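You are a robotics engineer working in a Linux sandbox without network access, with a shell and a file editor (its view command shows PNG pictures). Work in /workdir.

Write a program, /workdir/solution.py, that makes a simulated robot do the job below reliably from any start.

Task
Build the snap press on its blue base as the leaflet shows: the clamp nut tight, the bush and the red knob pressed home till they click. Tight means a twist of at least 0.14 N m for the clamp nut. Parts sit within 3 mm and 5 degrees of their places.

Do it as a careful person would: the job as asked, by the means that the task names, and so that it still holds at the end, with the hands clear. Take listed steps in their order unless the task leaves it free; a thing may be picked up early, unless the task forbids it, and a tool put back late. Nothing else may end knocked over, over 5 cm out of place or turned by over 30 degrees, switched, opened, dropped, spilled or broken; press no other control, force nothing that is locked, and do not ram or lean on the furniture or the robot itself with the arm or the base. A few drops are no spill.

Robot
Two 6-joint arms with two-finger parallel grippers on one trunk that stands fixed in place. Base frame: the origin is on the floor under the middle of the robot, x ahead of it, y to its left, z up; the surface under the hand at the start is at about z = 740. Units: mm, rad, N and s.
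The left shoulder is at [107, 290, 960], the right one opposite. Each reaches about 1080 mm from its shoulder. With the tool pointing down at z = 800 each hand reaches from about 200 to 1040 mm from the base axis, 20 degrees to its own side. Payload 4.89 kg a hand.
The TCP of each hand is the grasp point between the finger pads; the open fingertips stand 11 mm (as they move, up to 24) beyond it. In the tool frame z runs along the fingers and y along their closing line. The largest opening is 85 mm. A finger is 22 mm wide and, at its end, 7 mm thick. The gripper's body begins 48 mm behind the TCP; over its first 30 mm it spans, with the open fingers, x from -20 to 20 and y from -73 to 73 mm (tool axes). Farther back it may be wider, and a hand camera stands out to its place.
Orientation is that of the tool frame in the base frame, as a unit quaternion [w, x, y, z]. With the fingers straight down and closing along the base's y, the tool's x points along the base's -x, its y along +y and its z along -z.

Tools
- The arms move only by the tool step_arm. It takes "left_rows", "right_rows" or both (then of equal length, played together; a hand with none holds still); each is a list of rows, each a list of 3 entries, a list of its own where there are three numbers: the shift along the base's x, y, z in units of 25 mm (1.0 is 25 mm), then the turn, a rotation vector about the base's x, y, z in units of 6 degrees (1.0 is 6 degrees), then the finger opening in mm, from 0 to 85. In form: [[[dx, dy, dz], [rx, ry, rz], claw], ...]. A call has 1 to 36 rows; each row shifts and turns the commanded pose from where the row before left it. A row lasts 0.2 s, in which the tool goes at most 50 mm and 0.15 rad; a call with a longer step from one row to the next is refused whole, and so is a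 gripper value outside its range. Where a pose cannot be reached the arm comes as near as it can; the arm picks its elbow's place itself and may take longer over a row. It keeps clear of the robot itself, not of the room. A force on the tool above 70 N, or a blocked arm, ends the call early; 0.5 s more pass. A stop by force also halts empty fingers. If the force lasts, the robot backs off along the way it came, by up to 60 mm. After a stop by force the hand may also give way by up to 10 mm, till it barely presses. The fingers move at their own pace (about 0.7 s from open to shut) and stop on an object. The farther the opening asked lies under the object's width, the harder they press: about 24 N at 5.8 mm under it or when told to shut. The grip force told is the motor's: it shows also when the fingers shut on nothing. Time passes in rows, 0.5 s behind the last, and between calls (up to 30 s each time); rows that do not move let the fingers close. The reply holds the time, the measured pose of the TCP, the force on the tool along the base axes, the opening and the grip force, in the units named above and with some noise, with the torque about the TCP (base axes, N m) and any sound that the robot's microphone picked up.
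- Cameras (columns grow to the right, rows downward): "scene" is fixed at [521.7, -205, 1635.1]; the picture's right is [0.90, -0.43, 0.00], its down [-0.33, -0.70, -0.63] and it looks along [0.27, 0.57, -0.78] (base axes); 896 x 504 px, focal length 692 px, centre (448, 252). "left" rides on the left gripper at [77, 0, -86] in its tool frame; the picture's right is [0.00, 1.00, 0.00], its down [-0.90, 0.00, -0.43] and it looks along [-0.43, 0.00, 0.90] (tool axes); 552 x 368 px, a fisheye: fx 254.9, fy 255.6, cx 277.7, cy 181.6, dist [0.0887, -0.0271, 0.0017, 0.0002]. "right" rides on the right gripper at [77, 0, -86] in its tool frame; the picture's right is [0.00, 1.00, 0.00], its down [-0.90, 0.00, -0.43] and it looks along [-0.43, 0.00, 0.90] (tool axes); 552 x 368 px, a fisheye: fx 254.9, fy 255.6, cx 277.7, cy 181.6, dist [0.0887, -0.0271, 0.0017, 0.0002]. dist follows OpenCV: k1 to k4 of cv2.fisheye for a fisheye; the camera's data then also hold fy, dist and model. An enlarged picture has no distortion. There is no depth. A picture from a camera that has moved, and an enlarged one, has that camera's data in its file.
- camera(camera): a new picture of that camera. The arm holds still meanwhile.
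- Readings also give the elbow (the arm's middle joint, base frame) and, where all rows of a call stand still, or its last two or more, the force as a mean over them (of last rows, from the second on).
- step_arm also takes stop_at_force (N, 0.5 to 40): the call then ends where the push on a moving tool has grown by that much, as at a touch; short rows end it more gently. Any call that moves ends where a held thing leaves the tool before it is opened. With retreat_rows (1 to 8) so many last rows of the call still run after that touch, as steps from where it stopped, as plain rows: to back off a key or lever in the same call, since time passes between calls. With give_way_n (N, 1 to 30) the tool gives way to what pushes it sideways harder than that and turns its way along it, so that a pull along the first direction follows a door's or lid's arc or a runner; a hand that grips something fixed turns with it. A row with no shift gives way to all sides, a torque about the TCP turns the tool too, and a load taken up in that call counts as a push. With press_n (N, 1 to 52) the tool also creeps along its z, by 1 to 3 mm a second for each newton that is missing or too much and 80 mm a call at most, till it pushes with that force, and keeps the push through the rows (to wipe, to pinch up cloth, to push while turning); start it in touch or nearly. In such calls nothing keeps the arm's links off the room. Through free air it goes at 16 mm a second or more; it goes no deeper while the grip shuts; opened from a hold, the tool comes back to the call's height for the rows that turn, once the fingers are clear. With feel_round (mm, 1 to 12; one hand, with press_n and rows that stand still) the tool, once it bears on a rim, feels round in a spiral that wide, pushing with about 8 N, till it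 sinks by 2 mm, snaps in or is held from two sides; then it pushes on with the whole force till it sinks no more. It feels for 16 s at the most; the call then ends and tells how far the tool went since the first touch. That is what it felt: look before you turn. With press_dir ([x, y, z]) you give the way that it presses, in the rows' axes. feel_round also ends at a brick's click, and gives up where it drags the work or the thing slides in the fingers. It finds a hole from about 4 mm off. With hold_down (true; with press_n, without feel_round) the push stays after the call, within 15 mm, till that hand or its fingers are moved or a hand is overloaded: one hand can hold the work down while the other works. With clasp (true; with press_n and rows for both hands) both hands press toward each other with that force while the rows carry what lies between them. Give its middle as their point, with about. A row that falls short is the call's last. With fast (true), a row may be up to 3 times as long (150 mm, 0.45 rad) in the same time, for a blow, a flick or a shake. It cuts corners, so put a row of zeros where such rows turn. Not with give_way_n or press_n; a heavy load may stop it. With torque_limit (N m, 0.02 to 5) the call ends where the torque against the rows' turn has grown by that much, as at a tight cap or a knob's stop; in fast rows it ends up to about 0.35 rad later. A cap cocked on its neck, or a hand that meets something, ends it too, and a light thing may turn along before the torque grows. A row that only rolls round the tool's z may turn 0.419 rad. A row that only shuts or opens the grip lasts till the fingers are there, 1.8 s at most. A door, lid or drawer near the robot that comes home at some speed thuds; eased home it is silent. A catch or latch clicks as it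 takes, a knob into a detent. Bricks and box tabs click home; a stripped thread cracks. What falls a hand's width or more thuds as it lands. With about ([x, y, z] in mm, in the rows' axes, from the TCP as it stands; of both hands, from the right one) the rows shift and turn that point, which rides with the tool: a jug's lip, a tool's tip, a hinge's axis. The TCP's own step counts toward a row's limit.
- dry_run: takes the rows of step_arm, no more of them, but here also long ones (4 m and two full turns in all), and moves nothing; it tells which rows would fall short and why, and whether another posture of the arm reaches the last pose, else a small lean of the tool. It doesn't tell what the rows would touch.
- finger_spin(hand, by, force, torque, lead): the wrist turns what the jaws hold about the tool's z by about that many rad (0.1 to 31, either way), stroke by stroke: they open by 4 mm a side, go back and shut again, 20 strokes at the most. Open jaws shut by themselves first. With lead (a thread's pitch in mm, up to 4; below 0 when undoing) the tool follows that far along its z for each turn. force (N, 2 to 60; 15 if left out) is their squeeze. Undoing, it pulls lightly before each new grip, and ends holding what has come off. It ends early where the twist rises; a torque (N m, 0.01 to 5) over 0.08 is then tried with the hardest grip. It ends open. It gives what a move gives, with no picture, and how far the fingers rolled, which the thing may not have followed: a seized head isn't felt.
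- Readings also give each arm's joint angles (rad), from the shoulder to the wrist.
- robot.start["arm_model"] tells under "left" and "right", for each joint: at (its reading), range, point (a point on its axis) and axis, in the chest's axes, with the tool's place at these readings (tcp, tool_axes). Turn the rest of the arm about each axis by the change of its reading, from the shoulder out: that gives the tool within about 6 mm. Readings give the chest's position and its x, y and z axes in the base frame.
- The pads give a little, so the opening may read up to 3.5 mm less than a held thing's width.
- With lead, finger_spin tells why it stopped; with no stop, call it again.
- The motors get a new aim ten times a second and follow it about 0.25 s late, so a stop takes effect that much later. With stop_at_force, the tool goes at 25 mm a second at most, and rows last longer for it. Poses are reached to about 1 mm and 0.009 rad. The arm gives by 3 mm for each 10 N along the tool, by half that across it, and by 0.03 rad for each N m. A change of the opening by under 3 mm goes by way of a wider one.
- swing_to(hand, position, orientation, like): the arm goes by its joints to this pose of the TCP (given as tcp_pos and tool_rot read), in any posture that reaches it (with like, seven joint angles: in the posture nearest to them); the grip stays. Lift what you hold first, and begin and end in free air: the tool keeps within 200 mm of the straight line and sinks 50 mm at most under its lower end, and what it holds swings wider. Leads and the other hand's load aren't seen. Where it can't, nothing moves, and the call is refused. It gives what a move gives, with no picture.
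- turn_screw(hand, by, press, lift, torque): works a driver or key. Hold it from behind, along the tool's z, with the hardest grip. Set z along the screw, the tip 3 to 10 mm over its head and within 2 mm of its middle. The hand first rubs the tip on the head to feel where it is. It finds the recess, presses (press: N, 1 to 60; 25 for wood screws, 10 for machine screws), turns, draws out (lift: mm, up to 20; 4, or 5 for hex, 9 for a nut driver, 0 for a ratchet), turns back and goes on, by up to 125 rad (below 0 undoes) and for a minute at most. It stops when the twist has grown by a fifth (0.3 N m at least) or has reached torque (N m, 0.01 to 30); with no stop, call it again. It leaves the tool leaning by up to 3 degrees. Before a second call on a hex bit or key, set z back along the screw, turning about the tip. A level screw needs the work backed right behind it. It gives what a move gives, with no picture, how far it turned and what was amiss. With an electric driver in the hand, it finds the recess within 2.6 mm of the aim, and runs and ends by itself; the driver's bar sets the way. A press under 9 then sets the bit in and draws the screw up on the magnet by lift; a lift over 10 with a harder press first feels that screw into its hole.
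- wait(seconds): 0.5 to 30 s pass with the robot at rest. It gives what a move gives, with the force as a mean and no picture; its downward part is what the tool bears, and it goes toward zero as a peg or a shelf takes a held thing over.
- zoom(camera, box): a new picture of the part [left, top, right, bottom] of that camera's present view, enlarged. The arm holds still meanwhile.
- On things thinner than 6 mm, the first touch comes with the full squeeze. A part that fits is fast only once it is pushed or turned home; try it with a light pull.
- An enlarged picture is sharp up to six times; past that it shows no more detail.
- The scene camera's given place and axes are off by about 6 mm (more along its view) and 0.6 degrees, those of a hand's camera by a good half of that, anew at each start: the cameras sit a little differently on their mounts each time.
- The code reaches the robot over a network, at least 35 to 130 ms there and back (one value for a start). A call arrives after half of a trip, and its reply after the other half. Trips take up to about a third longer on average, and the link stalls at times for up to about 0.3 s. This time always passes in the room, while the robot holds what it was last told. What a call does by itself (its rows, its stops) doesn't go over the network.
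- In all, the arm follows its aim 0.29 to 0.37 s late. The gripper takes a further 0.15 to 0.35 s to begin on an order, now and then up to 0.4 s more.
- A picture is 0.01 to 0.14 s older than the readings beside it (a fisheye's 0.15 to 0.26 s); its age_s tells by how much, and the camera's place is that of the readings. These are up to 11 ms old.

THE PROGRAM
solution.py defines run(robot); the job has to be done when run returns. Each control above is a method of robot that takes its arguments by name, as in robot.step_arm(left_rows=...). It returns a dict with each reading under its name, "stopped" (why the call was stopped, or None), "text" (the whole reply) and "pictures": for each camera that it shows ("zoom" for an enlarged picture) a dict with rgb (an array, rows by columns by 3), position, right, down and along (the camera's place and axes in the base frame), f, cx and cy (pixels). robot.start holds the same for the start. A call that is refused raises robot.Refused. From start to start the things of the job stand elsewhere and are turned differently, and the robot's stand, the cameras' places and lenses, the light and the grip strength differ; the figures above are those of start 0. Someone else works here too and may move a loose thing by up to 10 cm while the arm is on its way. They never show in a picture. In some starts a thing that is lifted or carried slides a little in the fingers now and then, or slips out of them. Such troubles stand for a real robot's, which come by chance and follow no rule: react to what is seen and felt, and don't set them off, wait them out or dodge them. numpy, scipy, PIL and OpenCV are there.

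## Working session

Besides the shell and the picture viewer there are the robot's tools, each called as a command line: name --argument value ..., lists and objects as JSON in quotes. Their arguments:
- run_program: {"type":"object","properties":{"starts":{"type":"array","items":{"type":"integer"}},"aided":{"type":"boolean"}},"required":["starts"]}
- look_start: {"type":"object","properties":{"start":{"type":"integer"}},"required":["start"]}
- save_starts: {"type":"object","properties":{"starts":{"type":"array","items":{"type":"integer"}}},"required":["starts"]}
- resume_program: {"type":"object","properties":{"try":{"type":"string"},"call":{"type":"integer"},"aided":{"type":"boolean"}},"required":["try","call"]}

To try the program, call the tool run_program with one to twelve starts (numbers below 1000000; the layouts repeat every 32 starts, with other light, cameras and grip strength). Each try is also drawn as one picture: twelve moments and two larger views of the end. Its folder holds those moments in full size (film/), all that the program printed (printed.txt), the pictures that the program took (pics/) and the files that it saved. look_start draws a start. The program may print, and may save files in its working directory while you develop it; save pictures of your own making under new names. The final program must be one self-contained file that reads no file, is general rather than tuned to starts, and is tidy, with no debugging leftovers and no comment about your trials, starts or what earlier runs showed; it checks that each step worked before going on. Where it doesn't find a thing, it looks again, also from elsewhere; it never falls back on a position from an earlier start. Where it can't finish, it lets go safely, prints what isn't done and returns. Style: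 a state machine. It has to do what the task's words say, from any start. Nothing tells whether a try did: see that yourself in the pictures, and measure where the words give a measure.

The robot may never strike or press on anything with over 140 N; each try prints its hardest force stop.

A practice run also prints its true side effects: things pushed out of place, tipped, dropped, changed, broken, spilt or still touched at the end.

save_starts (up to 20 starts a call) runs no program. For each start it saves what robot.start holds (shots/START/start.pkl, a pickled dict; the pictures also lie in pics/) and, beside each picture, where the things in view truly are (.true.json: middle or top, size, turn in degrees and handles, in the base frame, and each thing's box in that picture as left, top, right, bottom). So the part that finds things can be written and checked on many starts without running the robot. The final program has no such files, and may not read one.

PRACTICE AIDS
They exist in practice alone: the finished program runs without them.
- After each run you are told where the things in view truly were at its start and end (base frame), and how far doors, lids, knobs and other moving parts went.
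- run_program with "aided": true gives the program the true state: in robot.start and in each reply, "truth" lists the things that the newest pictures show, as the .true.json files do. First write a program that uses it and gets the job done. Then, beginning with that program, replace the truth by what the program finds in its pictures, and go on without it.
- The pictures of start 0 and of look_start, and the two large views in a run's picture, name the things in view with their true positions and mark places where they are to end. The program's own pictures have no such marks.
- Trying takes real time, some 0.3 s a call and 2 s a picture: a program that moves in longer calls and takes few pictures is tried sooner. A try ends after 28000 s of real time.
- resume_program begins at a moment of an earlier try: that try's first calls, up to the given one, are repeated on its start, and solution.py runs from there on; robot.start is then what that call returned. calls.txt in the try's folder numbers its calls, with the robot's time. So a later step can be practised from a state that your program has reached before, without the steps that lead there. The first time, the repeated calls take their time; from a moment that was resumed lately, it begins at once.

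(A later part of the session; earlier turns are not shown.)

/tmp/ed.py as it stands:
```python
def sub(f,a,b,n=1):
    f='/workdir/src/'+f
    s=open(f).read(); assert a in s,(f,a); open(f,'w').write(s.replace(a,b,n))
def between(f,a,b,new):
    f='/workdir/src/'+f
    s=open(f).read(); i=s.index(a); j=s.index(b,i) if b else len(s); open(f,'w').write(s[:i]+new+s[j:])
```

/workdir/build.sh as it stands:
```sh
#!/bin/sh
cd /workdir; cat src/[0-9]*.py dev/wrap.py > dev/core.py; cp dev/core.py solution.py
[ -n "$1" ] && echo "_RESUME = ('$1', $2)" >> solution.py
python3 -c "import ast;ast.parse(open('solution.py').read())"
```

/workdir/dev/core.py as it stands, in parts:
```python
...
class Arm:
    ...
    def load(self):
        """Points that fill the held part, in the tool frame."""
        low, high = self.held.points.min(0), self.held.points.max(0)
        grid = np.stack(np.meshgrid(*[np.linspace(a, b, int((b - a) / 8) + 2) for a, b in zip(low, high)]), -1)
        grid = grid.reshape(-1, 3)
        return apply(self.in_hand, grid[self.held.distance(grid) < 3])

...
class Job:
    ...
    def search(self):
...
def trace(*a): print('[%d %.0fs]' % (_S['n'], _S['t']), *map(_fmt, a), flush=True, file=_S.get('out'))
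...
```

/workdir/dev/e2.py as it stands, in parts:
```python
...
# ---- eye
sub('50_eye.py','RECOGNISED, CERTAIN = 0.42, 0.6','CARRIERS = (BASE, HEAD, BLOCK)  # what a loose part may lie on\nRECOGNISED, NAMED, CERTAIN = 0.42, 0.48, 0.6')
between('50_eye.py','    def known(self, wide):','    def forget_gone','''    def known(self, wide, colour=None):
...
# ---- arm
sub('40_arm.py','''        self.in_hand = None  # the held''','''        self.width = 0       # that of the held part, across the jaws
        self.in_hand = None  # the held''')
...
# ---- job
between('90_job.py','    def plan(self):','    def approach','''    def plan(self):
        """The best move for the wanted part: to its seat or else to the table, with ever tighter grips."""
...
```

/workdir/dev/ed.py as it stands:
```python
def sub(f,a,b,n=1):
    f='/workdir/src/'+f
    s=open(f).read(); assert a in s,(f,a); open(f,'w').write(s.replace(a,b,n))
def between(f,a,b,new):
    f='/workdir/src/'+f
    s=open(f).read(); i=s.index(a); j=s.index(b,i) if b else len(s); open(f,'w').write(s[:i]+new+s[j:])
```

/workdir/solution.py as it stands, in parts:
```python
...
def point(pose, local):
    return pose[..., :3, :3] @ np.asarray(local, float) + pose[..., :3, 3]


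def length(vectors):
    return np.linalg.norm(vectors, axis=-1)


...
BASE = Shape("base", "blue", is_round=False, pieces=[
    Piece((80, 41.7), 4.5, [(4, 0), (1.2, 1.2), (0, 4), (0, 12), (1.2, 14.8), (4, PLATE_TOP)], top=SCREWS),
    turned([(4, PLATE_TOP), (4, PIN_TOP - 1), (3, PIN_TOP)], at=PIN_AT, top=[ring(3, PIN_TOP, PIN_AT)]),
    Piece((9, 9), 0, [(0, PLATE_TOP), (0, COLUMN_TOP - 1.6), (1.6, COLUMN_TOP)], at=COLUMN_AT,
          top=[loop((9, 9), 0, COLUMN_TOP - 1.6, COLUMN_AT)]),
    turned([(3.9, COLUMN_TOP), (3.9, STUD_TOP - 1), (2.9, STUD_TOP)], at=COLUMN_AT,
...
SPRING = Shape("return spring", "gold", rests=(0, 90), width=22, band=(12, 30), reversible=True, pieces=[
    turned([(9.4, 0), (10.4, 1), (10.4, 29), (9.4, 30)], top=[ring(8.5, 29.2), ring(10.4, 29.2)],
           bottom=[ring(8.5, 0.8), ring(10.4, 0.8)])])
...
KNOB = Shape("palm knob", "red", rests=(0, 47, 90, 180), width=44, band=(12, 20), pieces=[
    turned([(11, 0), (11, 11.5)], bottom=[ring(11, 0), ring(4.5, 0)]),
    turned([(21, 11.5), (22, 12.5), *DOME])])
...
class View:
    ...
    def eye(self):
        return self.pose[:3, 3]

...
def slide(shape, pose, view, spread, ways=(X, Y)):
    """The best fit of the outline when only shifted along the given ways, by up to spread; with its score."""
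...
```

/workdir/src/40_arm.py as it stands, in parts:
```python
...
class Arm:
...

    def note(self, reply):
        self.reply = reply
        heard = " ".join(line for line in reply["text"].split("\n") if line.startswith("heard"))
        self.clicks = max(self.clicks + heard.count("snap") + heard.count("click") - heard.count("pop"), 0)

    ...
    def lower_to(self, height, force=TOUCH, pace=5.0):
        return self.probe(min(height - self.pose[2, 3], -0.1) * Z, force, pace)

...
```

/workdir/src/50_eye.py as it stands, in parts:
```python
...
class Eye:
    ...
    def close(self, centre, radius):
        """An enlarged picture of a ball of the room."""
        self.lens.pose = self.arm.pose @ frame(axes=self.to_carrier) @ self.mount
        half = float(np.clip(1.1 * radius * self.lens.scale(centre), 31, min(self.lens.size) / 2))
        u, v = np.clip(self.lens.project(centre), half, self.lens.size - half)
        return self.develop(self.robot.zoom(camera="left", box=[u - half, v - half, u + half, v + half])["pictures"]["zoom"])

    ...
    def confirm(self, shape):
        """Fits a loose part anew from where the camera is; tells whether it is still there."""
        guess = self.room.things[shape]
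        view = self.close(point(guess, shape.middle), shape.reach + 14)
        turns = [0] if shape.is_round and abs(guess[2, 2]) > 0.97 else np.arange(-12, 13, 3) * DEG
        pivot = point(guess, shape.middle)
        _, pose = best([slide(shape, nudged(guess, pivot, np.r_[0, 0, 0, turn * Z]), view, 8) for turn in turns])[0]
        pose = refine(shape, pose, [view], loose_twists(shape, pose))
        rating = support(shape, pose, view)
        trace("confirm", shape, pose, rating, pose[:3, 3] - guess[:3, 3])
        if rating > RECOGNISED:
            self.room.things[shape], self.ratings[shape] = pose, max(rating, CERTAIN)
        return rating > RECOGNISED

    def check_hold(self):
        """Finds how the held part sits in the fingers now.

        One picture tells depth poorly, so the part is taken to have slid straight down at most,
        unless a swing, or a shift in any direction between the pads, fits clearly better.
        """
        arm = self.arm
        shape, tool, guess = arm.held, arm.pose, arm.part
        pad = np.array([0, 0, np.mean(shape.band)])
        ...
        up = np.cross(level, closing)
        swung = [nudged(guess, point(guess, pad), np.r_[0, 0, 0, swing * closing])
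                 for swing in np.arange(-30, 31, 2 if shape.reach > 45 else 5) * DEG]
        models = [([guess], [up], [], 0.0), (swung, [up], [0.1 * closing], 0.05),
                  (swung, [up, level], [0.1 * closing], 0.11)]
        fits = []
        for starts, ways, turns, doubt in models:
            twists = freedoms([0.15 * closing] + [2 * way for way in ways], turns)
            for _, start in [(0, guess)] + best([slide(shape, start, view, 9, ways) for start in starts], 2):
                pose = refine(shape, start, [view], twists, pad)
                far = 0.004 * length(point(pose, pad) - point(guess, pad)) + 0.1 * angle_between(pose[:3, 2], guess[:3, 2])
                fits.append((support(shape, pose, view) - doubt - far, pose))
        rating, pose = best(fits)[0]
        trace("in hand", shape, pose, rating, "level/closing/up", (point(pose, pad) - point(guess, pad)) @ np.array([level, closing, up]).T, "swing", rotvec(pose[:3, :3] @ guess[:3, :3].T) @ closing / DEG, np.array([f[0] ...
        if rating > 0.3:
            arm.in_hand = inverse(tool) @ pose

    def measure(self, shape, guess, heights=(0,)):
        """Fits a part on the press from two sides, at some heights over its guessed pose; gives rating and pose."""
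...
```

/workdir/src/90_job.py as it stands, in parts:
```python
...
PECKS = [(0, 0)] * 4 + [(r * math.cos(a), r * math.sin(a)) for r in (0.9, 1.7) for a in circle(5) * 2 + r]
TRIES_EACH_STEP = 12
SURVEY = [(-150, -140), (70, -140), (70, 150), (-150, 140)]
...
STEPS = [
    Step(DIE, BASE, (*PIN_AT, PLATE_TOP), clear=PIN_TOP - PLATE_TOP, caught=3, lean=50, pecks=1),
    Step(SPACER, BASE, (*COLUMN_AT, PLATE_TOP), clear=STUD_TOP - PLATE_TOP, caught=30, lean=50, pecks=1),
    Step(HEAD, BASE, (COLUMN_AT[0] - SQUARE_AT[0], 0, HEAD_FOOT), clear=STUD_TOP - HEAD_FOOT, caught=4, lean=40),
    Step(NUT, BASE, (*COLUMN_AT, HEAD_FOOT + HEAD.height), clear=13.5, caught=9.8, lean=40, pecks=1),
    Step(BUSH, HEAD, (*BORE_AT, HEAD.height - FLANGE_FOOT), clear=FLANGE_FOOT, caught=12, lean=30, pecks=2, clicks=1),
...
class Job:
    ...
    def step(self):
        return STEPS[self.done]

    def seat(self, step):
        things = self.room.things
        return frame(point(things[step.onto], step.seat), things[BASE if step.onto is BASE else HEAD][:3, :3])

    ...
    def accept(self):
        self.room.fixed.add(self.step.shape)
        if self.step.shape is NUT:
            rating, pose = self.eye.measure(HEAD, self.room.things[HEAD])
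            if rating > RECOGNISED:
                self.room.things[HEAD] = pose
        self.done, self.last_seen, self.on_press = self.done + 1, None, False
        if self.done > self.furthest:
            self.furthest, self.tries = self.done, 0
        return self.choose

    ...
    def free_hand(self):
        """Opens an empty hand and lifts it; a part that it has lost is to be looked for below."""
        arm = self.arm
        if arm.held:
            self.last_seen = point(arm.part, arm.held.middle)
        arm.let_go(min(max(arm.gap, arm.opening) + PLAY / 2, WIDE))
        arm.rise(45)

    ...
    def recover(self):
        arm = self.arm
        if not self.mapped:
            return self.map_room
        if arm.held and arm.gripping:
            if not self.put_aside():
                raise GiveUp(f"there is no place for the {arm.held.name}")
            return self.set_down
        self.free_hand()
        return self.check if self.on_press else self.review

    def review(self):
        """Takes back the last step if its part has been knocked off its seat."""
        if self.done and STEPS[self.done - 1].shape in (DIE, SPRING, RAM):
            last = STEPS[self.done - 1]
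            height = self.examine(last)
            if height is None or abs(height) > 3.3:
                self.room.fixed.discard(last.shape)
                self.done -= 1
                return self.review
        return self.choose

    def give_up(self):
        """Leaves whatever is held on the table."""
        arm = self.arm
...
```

```bash
cd /workdir; grep -E "SETBACK|plan |in hand|left the tool|heard|lowered|felt|== (search|set_down|make_room)" runs/026_start1/trace.txt | sed -E 's/ +/ /g; s/\[[0-9. ]*\]$//' | cut -c1-215
```

```text
[47 99s] plan lower die 14.00 False pick <482.8 404.3 766.7 t180.0 y165> goal <677.1 347.3 756.7 t0.0 y0> True place <677.1 347.3 782.7 t180.0 y-180>
[50 104s] plan lower die 14.00 False pick <482.8 403.9 766.7 t180.0 y-120> goal <677.1 347.3 756.7 t0.0 y0> True place <677.1 347.3 782.7 t180.0 y-180>
[54 111s] plan lower die 14.00 False pick <482.9 404.0 766.7 t180.0 y-135> goal <677.1 347.3 756.7 t0.0 y0> True place <677.1 347.3 782.7 t180.0 y-180>
[70 136s] in hand lower die <676.6 346.3 773.4 t0.3 y0> 0.86 level/closing/up [0. 0.03 0.28] swing 0.00 
[74 142s] lowered 0.32 [ 0.18 -0.12 -0. ]
[80 152s] plan column spacer 14.00 False pick <434.4 373.0 785.8 t180.0 y165> goal <677.2 262.3 756.7 t0.0 y0> True place <677.2 262.3 801.9 t180.0 y-180>
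[83 162s] plan column spacer 14.00 False pick <434.7 373.1 785.8 t180.0 y165> goal <677.2 262.3 756.7 t0.0 y0> True place <677.2 262.3 801.9 t180.0 y-180>
[94 183s] step_arm [447.7, 367.6, 924.8] F [-0.2, 0.4, -0.4] gap 0.00 ['stopped in row 7 (left hand): the held thing left the tool']
[94 183s] SETBACK the column spacer left the fingers
[100 195s] == search column spacer
[103 200s] plan column spacer 14.00 False pick <435.3 372.7 785.9 t180.0 y180> goal <677.2 262.3 756.7 t0.0 y0> True place <677.2 262.3 801.9 t180.0 y-180>
[106 207s] plan column spacer 14.00 False pick <435.7 372.7 785.8 t180.0 y-180> goal <677.2 262.3 756.7 t0.0 y0> True place <677.2 262.3 801.9 t180.0 y-180>
[120 233s] in hand column spacer <678.6 264.0 854.4 t0.2 y-0> 0.85 level/closing/up [-0. 0.04 -0.4 ] swing 0.00 
[125 248s] lowered -0.05 [ 0.24 -1.16 -0. ]
[131 258s] plan press head 14.00 False pick <518.1 196.4 767.0 t180.0 y114> goal <677.1 304.8 802.7 t0.0 y90> True place <677.2 288.8 829.1 t180.0 y90>
[134 266s] plan press head 14.00 False pick <518.2 196.4 766.8 t179.9 y114> goal <677.1 304.8 802.7 t0.0 y90> True place <677.2 288.8 829.1 t180.0 y90>
[148 287s] in hand press head <678.0 304.0 853.5 t0.4 y90> 0.72 level/closing/up [-0. -0.02 -0.42] swing 0.00 
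[152 294s] lowered 21.72 [-0.71 -0.16 -0. ]
[153 298s] felt -1.09 [-0.32 -0.37 -0.4 ]
[159 308s] plan clamp nut 14.00 False pick <609.7 194.7 768.0 t180.0 y-165> goal <677.2 262.3 828.7 t0.0 y0> True place <677.2 262.2 856.0 t180.0 y-180>
[162 315s] plan clamp nut 14.00 False pick <609.3 194.6 768.1 t180.0 y-165> goal <677.2 262.3 828.7 t0.0 y0> True place <677.2 262.2 856.0 t180.0 y-180>
[174 336s] SETBACK the clamp nut left the fingers
[176 338s] == search clamp nut
[180 341s] plan clamp nut 14.00 False pick <611.7 185.0 768.0 t180.0 y180> goal <677.2 262.3 828.7 t0.0 y0> True place <677.2 262.2 856.0 t180.0 y-180>
[183 355s] plan clamp nut 14.00 False pick <611.9 184.7 768.1 t180.0 y180> goal <677.2 262.3 828.7 t0.0 y0> True place <677.2 262.2 856.0 t180.0 y-180>
[192 374s] in hand clamp nut <676.6 261.1 854.8 t0.3 y0> 0.73 level/closing/up [-0. -0. 0.23] swing 0.00 
[196 379s] lowered 8.39 [-0.52 -0.35 -0. ]
[227 615s] plan guide bush 14.00 False pick <783.9 228.4 762.5 t120.0 y105> goal <722.7 147.3 753.2 t86.0 y0> False place <729.0 147.3 766.9 t146.0 y180>
[230 622s] plan guide bush 14.00 False pick <783.7 227.5 762.5 t120.0 y105> goal <722.7 147.3 753.2 t86.0 y0> False place <729.0 147.3 766.9 t146.0 y180>
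[240 638s] == set_down guide bush
[242 644s] in hand guide bush <724.8 148.4 777.8 t85.8 y-2> 0.79 level/closing/up [0. 0.03 0.25] swing 0.00 
[246 651s] == search guide bush
[249 653s] plan guide bush 14.00 False pick <754.3 152.1 768.3 t146.0 y-177> goal <717.2 147.3 740.7 t0.0 y0> False place <707.3 147.3 777.1 t140.0 y180>
[252 658s] plan guide bush 14.00 False pick <754.5 151.6 768.3 t146.0 y-177> goal <717.2 147.3 740.7 t0.0 y0> False place <707.3 147.3 777.1 t140.0 y180>
[266 678s] == set_down guide bush
[268 681s] in hand guide bush <718.0 146.8 764.8 t0.3 y0> 0.75 level/closing/up [-0. 0.03 -0.04] swing 0.00 
[272 688s] plan guide bush 14.00 False pick <717.2 147.3 785.5 t180.0 y180> goal <677.3 347.0 805.6 t1.7 y0> True place <677.2 348.3 850.4 t178.3 y-180>
[275 697s] plan guide bush 14.00 False pick <717.8 148.0 785.5 t180.0 y-180> goal <677.3 347.0 805.6 t1.7 y0> True place <677.2 348.3 850.4 t178.3 y-180>
[287 719s] SETBACK the guide bush left the fingers
[289 722s] == search guide bush
[292 724s] plan guide bush 14.00 False pick <717.2 148.5 785.5 t180.0 y-180> goal <677.3 347.0 805.6 t1.7 y0> True place <677.2 348.3 850.4 t178.3 y-180>
[295 734s] plan guide bush 14.00 False pick <717.0 148.3 785.6 t180.0 y180> goal <677.3 347.0 805.6 t1.7 y0> True place <677.2 348.3 850.4 t178.3 y-180>
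[308 756s] step_arm [716.6, 148.4, 813.7] F [0.4, 0.7, -0.4] gap 0.00 ['stopped in row 6 (left hand): the held thing left the tool']
[308 756s] SETBACK the guide bush left the fingers
[310 759s] == search guide bush
[313 761s] plan guide bush 14.00 False pick <715.1 148.7 785.5 t180.0 y-180> goal <677.3 347.0 805.6 t1.7 y0> True place <677.2 348.3 850.4 t178.3 y-180>
[316 770s] plan guide bush 14.00 False pick <715.2 148.6 785.6 t180.0 y-180> goal <677.3 347.0 805.6 t1.7 y0> True place <677.2 348.3 850.4 t178.3 y-180>
[331 797s] step_arm [699.6, 232.8, 908.8] F [0.7, -2.2, 0.3] gap 0.00 ['stopped in row 10 (left hand): the held thing left the tool']
[331 797s] SETBACK the guide bush left the fingers
[333 799s] == search guide bush
[336 801s] plan guide bush 14.00 False pick <712.1 150.1 785.5 t180.0 y180> goal <677.3 347.0 805.6 t1.7 y0> True place <677.2 348.3 850.4 t178.3 y-180>
[339 811s] plan guide bush 14.00 False pick <711.9 149.6 785.6 t180.0 y-180> goal <677.3 347.0 805.6 t1.7 y0> True place <677.2 348.3 850.4 t178.3 y-180>
[352 836s] step_arm [703.2, 201.1, 907.1] F [0.2, -1.7, 0.7] gap 0.00 ['stopped in row 8 (left hand): the held thing left the tool']
[352 836s] SETBACK the guide bush left the fingers
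[354 838s] == search guide bush
[357 840s] plan guide bush 14.00 False pick <711.5 105.2 767.6 t136.0 y89> goal <677.3 347.0 805.6 t1.7 y30> True place <671.9 345.3 852.9 t150.7 y-149>
[360 849s] plan guide bush 14.00 False pick <711.6 102.5 765.9 t136.0 y89> goal <677.3 347.0 805.6 t1.7 y30> True place <673.8 346.5 854.1 t150.7 y-149>
[376 876s] in hand guide bush <678.3 345.3 836.5 t1.7 y30> 0.81 level/closing/up [-0. -0. 0.2] swing 0.00 
[380 882s] lowered 19.47 [ 0.46 0.52 -0.01]
[382 883s] in hand guide bush <677.6 347.7 832.6 t1.6 y30> 0.81 level/closing/up [ 0. -0.02 0.06] swing 0.00 
[385 890s] step_arm [672.9, 345.5, 855.4] F [0.2, -1.9, -0.6] gap 26.90 ['heard: snap', 'stopped in row 14 (left hand): TOUCH']
[385 890s] lowered 1.43 [-0.53 -0.66 0.02]
[391 900s] plan return spring 14.00 False pick <668.4 535.4 773.7 t140.0 y60> goal <677.4 347.7 836.2 t1.7 y-45> True place <684.5 341.6 869.5 t141.3 y134>
[394 907s] plan return spring 14.00 False pick <669.4 535.1 773.7 t140.0 y60> goal <677.4 347.7 836.2 t1.7 y-45> True place <684.5 341.6 869.5 t141.3 y134>
[410 935s] in hand return spring <678.1 343.9 849.4 t1.9 y-45> 0.87 level/closing/up [-0. 0.04 -0.23] swing 0.00 
[414 941s] lowered 0.29 [-1.59 -0.24 0. ]
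[416 942s] in hand return spring <675.6 347.4 843.0 t1.8 y-45> 0.89 level/closing/up [ 0. 0.02 -0.34] swing 0.00 
[419 946s] lowered -0.25 [ 0.01 -1.52 0.05]
[421 947s] in hand return spring <678.7 347.0 841.9 t1.8 y-45> 0.82 level/closing/up [-0. 0.02 -0.82] swing 0.00 
[424 952s] lowered -1.28 [ 0.32 0.62 -0.02]
[430 963s] plan press ram 14.00 False pick <733.5 486.2 843.9 t159.9 y-90> goal <677.6 345.9 788.8 t1.7 y60> True place <674.3 343.7 887.9 t161.4 y-120>
[433 969s] plan press ram 14.00 False pick <733.7 485.8 843.8 t159.4 y-90> goal <677.6 345.9 788.8 t1.7 y60> True place <674.3 343.7 887.9 t161.4 y-120>
[446 991s] SETBACK the press ram left the fingers
[452 1001s] == search press ram
[455 1004s] plan press ram 14.00 False pick <733.9 485.7 843.9 t160.1 y-90> goal <677.6 345.9 788.8 t1.7 y60> True place <674.3 343.7 887.9 t161.4 y-120>
[458 1013s] plan press ram 14.00 False pick <733.5 485.0 843.9 t159.6 y-90> goal <677.6 345.9 788.8 t1.7 y60> True place <674.3 343.7 887.9 t161.4 y-120>
[474 1039s] in hand press ram <677.7 342.0 877.5 t1.9 y60> 0.59 level/closing/up [ 0. -0.03 -0.17] swing 0.00 
[479 1053s] lowered -0.03 [-0.69 -1.12 0.03]
[485 1064s] plan palm knob 14.00 False pick <590.9 417.2 767.1 t170.0 y165> goal <677.0 348.0 876.2 t1.7 y0> True place <678.7 348.8 902.6 t170.0 y180>
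[488 1072s] plan palm knob 14.00 False pick <591.0 416.5 767.1 t170.0 y165> goal <677.0 348.0 876.2 t1.7 y0> True place <678.7 348.8 902.6 t170.0 y180>
[504 1098s] in hand palm knob <676.5 343.3 902.0 t1.9 y0> 0.80 level/closing/up [-0. 0. -0.52] swing 0.00 
[508 1105s] step_arm [677.9, 349.0, 903.2] F [1.1, 1.5, 3.7] gap 43.40 ['heard: snap']
[508 1105s] lowered -0.08 [-0.42 0.19 -0.01]
```

```bash
cd /workdir/dev; cat > slips.py <<'E'
import sys,re,pickle,numpy as np
for d in sys.argv[1:]:
    log=pickle.load(open(d+'/log.pkl','rb'))
    picks=[(int(m[1]),m[2]) for m in re.finditer(r'\[(\d+) \d+s\] == pick (.*)',open(d+'/trace.txt').read())]
    print(d)
    for n,name in picks:
        i=n+1
        while i<len(log) and not (log[i][0]=='step_arm' and log[i][1]['left_rows'][-1][2]==0): i+=1
        if i+2>=len(log): continue
        out=[]
        for j in (i,i+1,i+2):
            r=log[j][2]
            if 'left_tcp_pos' not in r or log[j][1]['left_rows'][-1][2]!=0: break
            t=[t for t in r.get('truth',[]) if t['name']==name]
            rel='%.0f'%(r['left_tcp_pos'][2]-t[0]['centre'][2]) if t else '?'
            out.append('z%.0f g%.1f f%.0f rel%s%s'%(r['left_tcp_pos'][2],r['left_finger_gap'],r['left_gripper_force'],rel,' '+re.search(r'row \d+',r['text'])[0]+'/%d'%len(log[j][1]['left_rows']) if 'left the tool' in r['text'] else ''))
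        print('  ',i,name.split()[-1].ljust(6),' | '.join(out))
E
python3 slips.py ../runs/026_start{1,9,12} ../runs/024_start{1,14}
```

```text
../runs/026_start1
   67 die    z767 g19.9 f35 rel19 | z797 g19.9 f36 rel19 | z800 g19.9 f36 rel20
   92 spacer z786 g34.7 f37 rel23 | z817 g34.7 f36 rel23 | z925 g0.0 f29 rel162 row 7/16
   117 spacer z785 g34.8 f36 rel22 | z816 g34.8 f36 rel23 | z900 g34.8 f36 rel22
   145 head   z767 g38.1 f36 rel14 | z797 g38.1 f36 rel14 | z881 g38.1 f36 rel15
   173 nut    z769 g33.5 f36 rel21 | z798 g2.5 f2 rel48
   189 nut    z768 g34.1 f36 rel20 | z796 g34.1 f36 rel20 | z882 g34.1 f36 rel20
   239 bush   z762 g27.7 f35 rel8 | z791 g27.7 f36 rel8 | z792 g27.7 f36 rel14
   265 bush   z768 g27.1 f36 rel16 | z798 g27.1 f35 rel16 | z801 g27.1 f36 rel22
   286 bush   z785 g27.4 f35 rel30 | z815 g0.0 f28 rel61
   307 bush   z786 g26.8 f36 rel30 | z814 g0.0 f29 rel60 row 6/6
   329 bush   z786 g27.4 f36 rel30 | z815 g27.4 f36 rel31 | z909 g0.0 f28 rel155 row 10/14
   350 bush   z785 g26.9 f36 rel30 | z816 g26.9 f36 rel31 | z907 g0.0 f29 rel155 row 8/14
   373 bush   z766 g26.9 f36 rel14 | z796 g26.9 f36 rel14 | z885 g26.9 f36 rel34
   407 spring z774 g21.2 f36 rel19 | z802 g21.2 f36 rel20 | z883 g21.2 f36 rel19
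   445 ram    z844 g23.8 f36 rel49 | z887 g8.2 f36 rel67
   471 ram    z844 g23.4 f36 rel49 | z886 g23.4 f36 rel49 | z977 g23.4 f36 rel49
   501 knob   z767 g43.6 f36 rel12 | z796 g43.6 f35 rel12 | z929 g43.4 f34 rel13
../runs/026_start9
   63 bush   z794 g27.5 f24 rel23 | z823 g27.5 f25 rel24 | z802 g27.1 f24 rel23
   84 die    z766 g20.2 f25 rel18 | z797 g20.2 f25 rel18 | z800 g20.2 f25 rel18
   115 spacer z785 g34.5 f25 rel22 | z815 g34.5 f25 rel22 | z901 g33.5 f25 rel23
   143 head   z766 g38.0 f25 rel13 | z797 g38.0 f24 rel14 | z879 g38.0 f25 rel13
   169 nut    z768 g33.5 f25 rel20 | z799 g33.5 f25 rel20 | z881 g33.5 f25 rel19
   222 bush   z786 g27.3 f25 rel31 | z816 g27.3 f24 rel31 | z882 g27.3 f24 rel31
   248 spring z774 g21.6 f25 rel19 | z804 g21.6 f25 rel19 | z882 g21.6 f24 rel19
   282 ram    z843 g24.0 f25 rel48 | z885 g24.0 f25 rel48 | z977 g24.0 f24 rel48
   310 knob   z767 g43.7 f25 rel12 | z797 g43.7 f25 rel13 | z932 g43.7 f25 rel17
../runs/026_start12
   71 bush   z795 g27.5 f21 rel24 | z825 g27.5 f21 rel24 | z804 g27.5 f21 rel24
   94 die    z770 g19.3 f21 rel22 | z799 g19.3 f21 rel22 | z805 g19.3 f21 rel21
   122 spacer z786 g34.4 f20 rel23 | z816 g34.4 f21 rel24 | z897 g34.4 f21 rel23
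   149 head   z767 g37.9 f21 rel14 | z797 g37.9 f21 rel14 | z903 g0.0 f17 rel150 row 9/11
   172 head   z767 g38.0 f21 rel14 | z797 g38.0 f21 rel14 | z881 g38.0 f21 rel14
   197 nut    z768 g33.7 f21 rel20 | z799 g33.7 f21 rel20 | z883 g33.7 f21 rel20
   246 bush   z786 g27.6 f21 rel31 | z815 g27.6 f21 rel31 | z882 g27.6 f20 rel30
   307 spring z775 g21.4 f21 rel20 | z805 g21.4 f21 rel20 | z882 g21.4 f20 rel20
   334 ram    z844 g24.0 f21 rel49 | z886 g24.0 f20 rel49 | z979 g24.0 f21 rel49
   364 knob   z768 g43.4 f20 rel13 | z798 g43.4 f20 rel14 | z932 g43.4 f20 rel13
../runs/024_start1
   55 die    z766 g19.5 f36 rel18 | z797 g19.5 f36 rel18 | z801 g19.5 f36 rel18
   86 spacer z785 g35.1 f36 rel22 | z815 g35.1 f35 rel22 | z900 g35.1 f36 rel22
   116 head   z766 g38.3 f36 rel13 | z797 g38.3 f36 rel13 | z881 g38.3 f36 rel13
   146 nut    z767 g33.5 f36 rel19 | z797 g33.5 f36 rel19 | z876 g33.5 f36 rel19
   199 bush   z766 g27.4 f36 rel12 | z796 g27.4 f36 rel12 | z792 g27.4 f36 rel12
   221 bush   z766 g27.5 f35 rel12 | z795 g27.5 f36 rel12 | z791 g27.5 f35 rel12
   241 bush   z767 g26.9 f36 rel12 | z797 g26.9 f36 rel12 | z793 g26.9 f36 rel12
   262 bush   z766 g27.2 f36 rel11 | z796 g27.2 f36 rel12 | z791 g27.2 f36 rel12
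   285 bush   z766 g27.0 f36 rel11 | z796 g27.0 f36 rel12 | z792 g27.0 f36 rel12
   304 bush   z766 g27.3 f36 rel11 | z797 g27.3 f36 rel12 | z792 g27.3 f35 rel11
   324 bush   z766 g27.1 f36 rel11 | z796 g27.1 f36 rel11 | z790 g27.1 f35 rel12
   344 bush   z767 g27.2 f36 rel12 | z796 g27.2 f36 rel13 | z792 g27.2 f36 rel12
   365 bush   z766 g27.1 f36 rel11 | z796 g27.1 f36 rel12 | z791 g27.1 f36 rel12
   383 bush   z766 g27.4 f36 rel11 | z797 g0.0 f21 rel43
   405 bush   z767 g27.0 f36 rel12 | z798 g27.0 f36 rel13 | z792 g27.0 f36 rel13
   428 bush   z766 g26.9 f35 rel12 | z796 g26.9 f36 rel11 | z791 g26.9 f36 rel12
   451 bush   z767 g26.9 f35 rel12 | z796 g26.9 f36 rel12 | z791 g26.9 f36 rel12
../runs/024_start14
   58 die    z766 g19.9 f40 rel18 | z796 g19.9 f40 rel19 | z802 g19.9 f40 rel18
   84 spacer z785 g34.5 f39 rel22 | z815 g34.5 f40 rel22 | z900 g34.5 f40 rel22
   111 head   z767 g38.1 f40 rel14 | z797 g38.1 f40 rel14 | z881 g38.1 f40 rel13
   140 nut    z769 g33.5 f39 rel21 | z798 g33.5 f40 rel21 | z883 g32.8 f40 rel21
   190 bush   z767 g28.1 f40 rel15 | z796 g28.1 f40 rel15 | z804 g28.1 f40 rel24
   206 bush   z785 g28.0 f40 rel30 | z815 g28.0 f39 rel30 | z882 g28.0 f40 rel30
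   235 spring z775 g20.7 f40 rel20 | z805 g20.7 f40 rel19 | z883 g20.7 f40 rel19
   262 ram    z842 g24.3 f40 rel47 | z883 g7.9 f40 rel63
   285 ram    z843 g23.5 f40 rel48 | z884 g23.5 f40 rel48 | z980 g23.5 f40 rel48
   320 knob   z767 g43.6 f40 rel12 | z798 g43.6 f40 rel12 | z931 g43.6 f40 rel13
```

```bash
cd /workdir/dev && cat > e3.py <<'E'
from ed import *
sub('90_job.py','TRIES_EACH_STEP = 12','TRIES_EACH_STEP = 16')
sub('90_job.py','''            return self.set_down
        self.free_hand()
        return self.check if self.on_press else self.review
''','''            return self.set_down
        if arm.held and arm.still_pinches():
            return self.follow_slip
        self.free_hand()
        return self.check if self.on_press else self.review

    def follow_slip(self):
        """The part hangs by a thinner place: it is set back if it is over its old spot, else carried on."""
        arm, move = self.arm, self.move
        arm.width = arm.gap
        if length((arm.pose - move.tool)[:2, 3]) > 10:
            self.eye.check_hold(spread=26)
            return self.fit if move.to_seat else self.set_down
        arm.lower_to(move.tool[2, 3], pace=2)
        self.free_hand()
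        return self.choose
''')
sub('40_arm.py','''    def note(self, reply):''','''    def still_pinches(self):
        """Gives the fingers time to shut, and tells whether anything is left between them."""
        self.note(self.robot.wait(seconds=0.7))
        return self.opening == 0 and self.gap > 4

    def note(self, reply):''')
sub('50_eye.py','def check_hold(self):','def check_hold(self, spread=9):')
sub('50_eye.py','''view = self.close(point(guess, shape.middle), shape.reach + 14)
        view.things = {}''','''view = self.close(point(guess, shape.middle), shape.reach + spread + 5)
        view.things = {}''')
sub('50_eye.py','slide(shape, start, view, 9, ways)','slide(shape, start, view, spread, ways)')
sub('90_job.py','''        self.done, self.last_seen, self.on_press = self.done + 1''','''        if self.step.shape is KNOB: trace("final spring", self.eye.measure(SPRING, self.seat(STEPS[5]))[1][:3, 3] - self.room.things[BASE][:3, 3])
        self.done, self.last_seen, self.on_press = self.done + 1''')
E
python3 e3.py; cd ..; ./build.sh; python3 -c "
import sys; sys.path.insert(0,'dev'); import core"; python3 -m pyflakes solution.py 2>&1 | head
```

```text
python3.13: No module named pyflakes
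```

run_program --starts '[4,6,7,8,10,11,13,15]' --aided true

```text
start 4: the program ran to its end; ended at 1229 s after 534 calls; force stops 0; side effects: none; picture: runs/027_start4/film.png
truly, at the start (base frame, mm): lower die middle [630.0, 172.0, 748.0], turned -143.0 degrees; column spacer middle [504.0, 227.0, 763.0], turned 28.0 degrees; press head middle [394.0, 330.0, 753.0], turned 105.0 degrees; return spring middle [746.0, 360.0, 755.0], turned -30.0 degrees; press ram middle [644.0, 492.0, 795.0], turned -67.0 degrees; clamp nut middle [755.0, 192.0, 748.0], turned -127.0 degrees; guide bush middle [705.0, 427.0, 754.0], turned -69.0 degrees; palm knob middle [495.0, 100.0, 755.0], turned 36.0 degrees; form slice middle [518.0, -53.0, 750.0], turned -97.0 degrees; form neck middle [572.0, 32.0, 759.0], turned -90.0 degrees; ram block middle [667.0, 502.0, 757.0], turned 23.0 degrees; form slice middle [622.0, -53.0, 750.0], turned -90.0 degrees
truly, at the end (base frame, mm): lower die middle [627.0, 347.0, 764.0], turned -138.0 degrees; column spacer middle [627.0, 262.0, 779.0], turned -1.0 degrees; press head middle [627.0, 305.0, 814.0], turned -90.0 degrees; return spring middle [627.0, 348.0, 851.0], turned 1.0 degrees; press ram middle [627.0, 348.0, 839.0], turned -22.0 degrees; clamp nut middle [627.0, 262.0, 836.0], turned -127.0 degrees; guide bush middle [627.0, 347.0, 821.0], turned -169.0 degrees; palm knob middle [627.0, 349.0, 891.0], turned 12.0 degrees; column collar middle [507.0, -268.0, 745.0], turned -90.0 degrees; form slice middle [517.0, -173.0, 750.0], turned -91.0 degrees; form neck middle [572.0, 32.0, 759.0], turned -90.0 degrees; ram block middle [667.0, 502.0, 757.0], turned 23.0 degrees; form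 foot middle [627.0, -313.0, 762.0], turned -90.0 degrees
setback: the lower die left the fingers
setback: the lower die does not go in
setback: the lower die does not go in
setback: the lower die left the fingers
setback: the press head left the fingers
the press is built
real 1543 cpu 242

start 6: the program ran to its end; ended at 834 s after 343 calls; force stops 0; side effects: none; picture: runs/027_start6/film.png
truly, at the start (base frame, mm): lower die middle [648.0, 237.0, 748.0], turned 148.0 degrees; column spacer middle [708.0, 158.0, 763.0], turned 112.0 degrees; press head middle [756.0, 255.0, 753.0], turned 31.0 degrees; return spring middle [456.0, 300.0, 755.0], turned -143.0 degrees; press ram middle [604.0, 529.0, 795.0], turned -55.0 degrees; clamp nut middle [565.0, 332.0, 748.0], turned -41.0 degrees; guide bush middle [581.0, 220.0, 754.0], turned -8.0 degrees; palm knob middle [745.0, 497.0, 755.0], turned 142.0 degrees; form slice middle [568.0, -3.0, 750.0], turned -97.0 degrees; form neck middle [622.0, 82.0, 759.0], turned -90.0 degrees; form slice middle [567.0, -123.0, 750.0], turned -91.0 degrees; form slice middle [672.0, -3.0, 750.0], turned -90.0 degrees; form slice middle [678.0, -123.0, 750.0], turned -84.0 degrees; neck disc middle [732.0, 82.0, 744.0], turned -90.0 degrees; column collar middle [557.0, -218.0, 745.0], turned -90.0 degrees; ram block middle [624.0, 544.0, 757.0], turned 35.0 degrees
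truly, at the end (base frame, mm): lower die middle [677.0, 397.0, 764.0], turned 134.0 degrees; column spacer middle [677.0, 312.0, 779.0], turned 118.0 degrees; press head middle [677.0, 355.0, 814.0], turned -90.0 degrees; return spring middle [677.0, 398.0, 851.0], turned -83.0 degrees; press ram middle [677.0, 397.0, 839.0], turned -10.0 degrees; clamp nut middle [677.0, 312.0, 836.0], turned -42.0 degrees; guide bush middle [677.0, 397.0, 821.0], turned 37.0 degrees; palm knob middle [677.0, 398.0, 891.0], turned 67.0 degrees; form neck middle [622.0, 82.0, 759.0], turned -90.0 degrees; column collar middle [557.0, -218.0, 745.0], turned -90.0 degrees; ram block middle [624.0, 544.0, 757.0], turned 35.0 degrees; form slice middle [568.0, -3.0, 750.0], turned -97.0 degrees; neck disc middle [732.0, 82.0, 744.0], turned -90.0 degrees; form slice middle [567.0, -123.0, 750.0], turned -91.0 degrees
setback: the column spacer left the fingers
the press is built
real 1098 cpu 170

start 7: the program ran to its end; ended at 770 s after 313 calls; force stops 0; side effects: none; picture: runs/027_start7/film.png
truly, at the start (base frame, mm): lower die middle [624.0, 288.0, 748.0], turned -52.0 degrees; column spacer middle [643.0, 351.0, 763.0], turned 104.0 degrees; press head middle [742.0, 235.0, 753.0], turned 152.0 degrees; return spring middle [696.0, 393.0, 755.0], turned -49.0 degrees; press ram middle [838.0, 531.0, 795.0], turned -76.0 degrees; clamp nut middle [671.0, 462.0, 748.0], turned 157.0 degrees; guide bush middle [720.0, 570.0, 754.0], turned 170.0 degrees; palm knob middle [859.0, 161.0, 755.0], turned -87.0 degrees; form slice middle [668.0, -3.0, 750.0], turned -97.0 degrees; form neck middle [722.0, 82.0, 759.0], turned -90.0 degrees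; form slice middle [667.0, -123.0, 750.0], turned -91.0 degrees; form slice middle [772.0, -3.0, 750.0], turned -90.0 degrees; column collar middle [657.0, -218.0, 745.0], turned -90.0 degrees; form slice middle [778.0, -123.0, 750.0], turned -84.0 degrees; neck disc middle [832.0, 82.0, 744.0], turned -90.0 degrees; form slice middle [886.0, -3.0, 750.0], turned -83.0 degrees
truly, at the end (base frame, mm): lower die middle [777.0, 397.0, 764.0], turned -67.0 degrees; column spacer middle [777.0, 311.0, 779.0], turned 119.0 degrees; press head middle [777.0, 355.0, 814.0], turned -90.0 degrees; return spring middle [777.0, 398.0, 851.0], turned -19.0 degrees; press ram middle [777.0, 397.0, 839.0], turned -1.0 degrees; clamp nut middle [777.0, 312.0, 836.0], turned 90.0 degrees; guide bush middle [777.0, 397.0, 821.0], turned 138.0 degrees; palm knob middle [777.0, 398.0, 891.0], turned 18.0 degrees; form neck middle [722.0, 82.0, 759.0], turned -90.0 degrees; form slice middle [668.0, -3.0, 750.0], turned -97.0 degrees; neck disc middle [832.0, 82.0, 744.0], turned -90.0 degrees
the press is built
real 969 cpu 128

start 8: the program ran to its end; ended at 802 s after 306 calls; force stops 0; side effects: none; picture: runs/027_start8/film.png
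truly, at the start (base frame, mm): lower die middle [417.0, 505.0, 748.0], turned 112.0 degrees; column spacer middle [557.0, 450.0, 763.0], turned -69.0 degrees; press head middle [729.0, 382.0, 753.0], turned -72.0 degrees; return spring middle [524.0, 382.0, 755.0], turned -75.0 degrees; press ram middle [567.0, 590.0, 795.0], turned -79.0 degrees; clamp nut middle [687.0, 552.0, 748.0], turned 61.0 degrees; guide bush middle [719.0, 614.0, 754.0], turned -43.0 degrees; palm knob middle [625.0, 243.0, 755.0], turned -32.0 degrees; form slice middle [518.0, 47.0, 750.0], turned -97.0 degrees; form slice middle [622.0, 47.0, 750.0], turned -90.0 degrees; form slice middle [517.0, -73.0, 750.0], turned -91.0 degrees; form neck middle [572.0, 132.0, 759.0], turned -90.0 degrees; form slice middle [628.0, -73.0, 750.0], turned -84.0 degrees; ram block middle [592.0, 595.0, 757.0], turned 11.0 degrees; neck disc middle [682.0, 132.0, 744.0], turned -90.0 degrees; form slice middle [736.0, 47.0, 750.0], turned -83.0 degrees
truly, at the end (base frame, mm): lower die middle [627.0, 447.0, 764.0], turned 127.0 degrees; column spacer middle [627.0, 362.0, 779.0], turned -70.0 degrees; press head middle [627.0, 405.0, 814.0], turned -90.0 degrees; return spring middle [625.0, 447.0, 851.0], turned 0.0 degrees; press ram middle [627.0, 447.0, 839.0], turned -123.0 degrees; clamp nut middle [627.0, 362.0, 836.0], turned 121.0 degrees; guide bush middle [627.0, 447.0, 821.0], turned -104.0 degrees; palm knob middle [627.0, 448.0, 891.0], turned 28.0 degrees; form neck middle [572.0, 132.0, 759.0], turned -90.0 degrees; form slice middle [518.0, 47.0, 750.0], turned -97.0 degrees; column collar middle [507.0, -168.0, 745.0], turned -90.0 degrees; neck disc middle [682.0, 132.0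, 744.0], turned -90.0 degrees; form slice middle [622.0, 47.0, 750.0], turned -90.0 degrees; form slice middle [627.0, -353.0, 750.0], turned -93.0 degrees; form foot middle [627.0, -213.0, 762.0], turned -90.0 degrees
the press is built
real 996 cpu 133

start 10: the program ran to its end; ended at 819 s after 349 calls; force stops 0; side effects: none; picture: runs/027_start10/film.png
truly, at the start (base frame, mm): lower die middle [680.0, 527.0, 748.0], turned 164.0 degrees; column spacer middle [612.0, 533.0, 763.0], turned -177.0 degrees; press head middle [538.0, 249.0, 753.0], turned -1.0 degrees; return spring middle [604.0, 195.0, 755.0], turned 179.0 degrees; press ram middle [747.0, 531.0, 795.0], turned -100.0 degrees; clamp nut middle [816.0, 299.0, 748.0], turned 136.0 degrees; guide bush middle [638.0, 416.0, 754.0], turned 152.0 degrees; palm knob middle [538.0, 351.0, 755.0], turned -119.0 degrees; form slice middle [618.0, -3.0, 750.0], turned -97.0 degrees; form slice middle [617.0, -123.0, 750.0], turned -91.0 degrees; form neck middle [672.0, 82.0, 759.0], turned -90.0 degrees; form slice middle [722.0, -3.0, 750.0], turned -90.0 degrees
truly, at the end (base frame, mm): lower die middle [727.0, 397.0, 764.0], turned 134.0 degrees; column spacer middle [727.0, 313.0, 779.0], turned -116.0 degrees; press head middle [727.0, 355.0, 814.0], turned -90.0 degrees; return spring middle [727.0, 398.0, 851.0], turned -91.0 degrees; press ram middle [727.0, 398.0, 839.0], turned -51.0 degrees; clamp nut middle [727.0, 312.0, 836.0], turned 122.0 degrees; guide bush middle [727.0, 397.0, 821.0], turned -179.0 degrees; palm knob middle [727.0, 399.0, 891.0], turned -164.0 degrees; form neck middle [672.0, 82.0, 759.0], turned -90.0 degrees; form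 slice middle [618.0, -3.0, 750.0], turned -97.0 degrees; column collar middle [607.0, -218.0, 745.0], turned -90.0 degrees; neck disc middle [782.0, 82.0, 744.0], turned -90.0 degrees; ram block middle [772.0, 527.0, 757.0], turned -10.0 degrees
setback: the press ram left the fingers
the press is built
real 1022 cpu 144

start 11: the program ran to its end; ended at 935 s after 383 calls; force stops 0; side effects: none; picture: runs/027_start11/film.png
truly, at the start (base frame, mm): lower die middle [546.0, 501.0, 748.0], turned -133.0 degrees; column spacer middle [630.0, 263.0, 763.0], turned -163.0 degrees; press head middle [818.0, 235.0, 753.0], turned 23.0 degrees; return spring middle [602.0, 188.0, 755.0], turned -6.0 degrees; press ram middle [679.0, 553.0, 795.0], turned -115.0 degrees; clamp nut middle [750.0, 141.0, 748.0], turned 37.0 degrees; guide bush middle [843.0, 484.0, 754.0], turned -12.0 degrees; palm knob middle [601.0, 442.0, 755.0], turned -12.0 degrees; form slice middle [618.0, -3.0, 750.0], turned -97.0 degrees; form neck middle [672.0, 82.0, 759.0], turned -90.0 degrees; form slice middle [722.0, -3.0, 750.0], turned -90.0 degrees; form slice middle [617.0, -123.0, 750.0], turned -91.0 degrees; neck disc middle [782.0, 82.0, 744.0], turned -90.0 degrees; form slice middle [728.0, -123.0, 750.0], turned -84.0 degrees; ram block middle [702.0, 543.0, 757.0], turned -25.0 degrees; column collar middle [607.0, -218.0, 745.0], turned -90.0 degrees
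truly, at the end (base frame, mm): lower die middle [727.0, 397.0, 764.0], turned -148.0 degrees; column spacer middle [727.0, 313.0, 779.0], turned -102.0 degrees; press head middle [727.0, 355.0, 814.0], turned -90.0 degrees; return spring middle [729.0, 398.0, 851.0], turned 85.0 degrees; press ram middle [727.0, 397.0, 839.0], turned 149.0 degrees; clamp nut middle [727.0, 312.0, 836.0], turned 68.0 degrees; guide bush middle [727.0, 397.0, 821.0], turned -36.0 degrees; palm knob middle [727.0, 398.0, 891.0], turned 62.0 degrees; form neck middle [672.0, 82.0, 759.0], turned -90.0 degrees; form slice middle [618.0, -3.0, 750.0], turned -97.0 degrees; ram block middle [702.0, 543.0, 757.0], turned -25.0 degrees; column collar middle [607.0, -218.0, 745.0], turned -90.0 degrees; neck disc middle [782.0, 82.0, 744.0], turned -90.0 degrees
setback: the column spacer left the fingers
setback: the guide bush left the fingers
setback: the press ram left the fingers
the press is built
real 1170 cpu 161

start 13: the program ran to its end; ended at 853 s after 346 calls; force stops 0; side effects: none; picture: runs/027_start13/film.png
truly, at the start (base frame, mm): lower die middle [687.0, 263.0, 748.0], turned -118.0 degrees; column spacer middle [694.0, 406.0, 763.0], turned -71.0 degrees; press head middle [872.0, 360.0, 753.0], turned -90.0 degrees; return spring middle [570.0, 375.0, 755.0], turned 141.0 degrees; press ram middle [758.0, 501.0, 795.0], turned -88.0 degrees; clamp nut middle [885.0, 248.0, 748.0], turned 18.0 degrees; guide bush middle [811.0, 322.0, 770.0], turned 27.0 degrees; palm knob middle [798.0, 169.0, 755.0], turned -108.0 degrees; form slice middle [668.0, -3.0, 750.0], turned -97.0 degrees; form neck middle [722.0, 82.0, 759.0],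 turned -90.0 degrees; form slice middle [667.0, -123.0, 750.0], turned -91.0 degrees; form slice middle [772.0, -3.0, 750.0], turned -90.0 degrees; neck disc middle [832.0, 82.0, 744.0], turned -90.0 degrees; form slice middle [778.0, -123.0, 750.0], turned -84.0 degrees; column collar middle [657.0, -218.0, 745.0], turned -90.0 degrees; ram block middle [783.0, 502.0, 757.0], turned 2.0 degrees
truly, at the end (base frame, mm): lower die middle [777.0, 397.0, 764.0], turned -103.0 degrees; column spacer middle [776.0, 312.0, 779.0], turned -56.0 degrees; press head middle [777.0, 355.0, 814.0], turned -90.0 degrees; return spring middle [775.0, 398.0, 851.0], turned -180.0 degrees; press ram middle [777.0, 397.0, 839.0], turned -27.0 degrees; clamp nut middle [777.0, 312.0, 836.0], turned 17.0 degrees; guide bush middle [777.0, 397.0, 821.0], turned 28.0 degrees; palm knob middle [777.0, 399.0, 891.0], turned -153.0 degrees; form neck middle [722.0, 82.0, 759.0], turned -90.0 degrees; ram block middle [783.0, 502.0, 757.0], turned 2.0 degrees; form slice middle [668.0, -3.0, 750.0], turned -97.0 degrees; neck disc middle [832.0, 82.0, 744.0], turned -90.0 degrees
the press is built
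real 1077 cpu 169

start 15: the program ran to its end; ended at 750 s after 301 calls; force stops 0; side effects: none; picture: runs/027_start15/film.png
truly, at the start (base frame, mm): lower die middle [629.0, 520.0, 748.0], turned 118.0 degrees; column spacer middle [644.0, 218.0, 763.0], turned -11.0 degrees; press head middle [811.0, 347.0, 753.0], turned -87.0 degrees; return spring middle [482.0, 228.0, 755.0], turned 111.0 degrees; press ram middle [717.0, 492.0, 795.0], turned -81.0 degrees; clamp nut middle [527.0, 153.0, 748.0], turned -5.0 degrees; guide bush middle [743.0, 315.0, 754.0], turned -45.0 degrees; palm knob middle [743.0, 214.0, 755.0], turned 113.0 degrees; form slice middle [568.0, -3.0, 750.0], turned -97.0 degrees; form neck middle [622.0, 82.0, 759.0], turned -90.0 degrees; form slice middle [672.0, -3.0, 750.0], turned -90.0 degrees; form slice middle [567.0, -123.0, 750.0], turned -91.0 degrees; form slice middle [678.0, -123.0, 750.0], turned -84.0 degrees; neck disc middle [732.0, 82.0, 744.0], turned -90.0 degrees; form slice middle [786.0, -3.0, 750.0], turned -83.0 degrees; column collar middle [557.0, -218.0, 745.0], turned -90.0 degrees
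truly, at the end (base frame, mm): lower die middle [677.0, 397.0, 764.0], turned 64.0 degrees; column spacer middle [677.0, 312.0, 779.0], turned 64.0 degrees; press head middle [677.0, 355.0, 814.0], turned -90.0 degrees; return spring middle [677.0, 398.0, 851.0], turned -159.0 degrees; press ram middle [677.0, 397.0, 839.0], turned -7.0 degrees; clamp nut middle [677.0, 312.0, 836.0], turned -5.0 degrees; guide bush middle [677.0, 397.0, 821.0], turned -31.0 degrees; palm knob middle [677.0, 398.0, 891.0], turned 158.0 degrees; form neck middle [622.0, 82.0, 759.0], turned -90.0 degrees; column collar middle [557.0, -218.0, 745.0], turned -90.0 degrees; form slice middle [568.0, -3.0, 750.0], turned -97.0 degrees; neck disc middle [732.0, 82.0, 744.0], turned -90.0 degrees; form slice middle [567.0, -123.0, 750.0], turned -91.0 degrees; ram block middle [742.0, 495.0, 757.0], turned 9.0 degrees
the press is built
real 939 cpu 144
```

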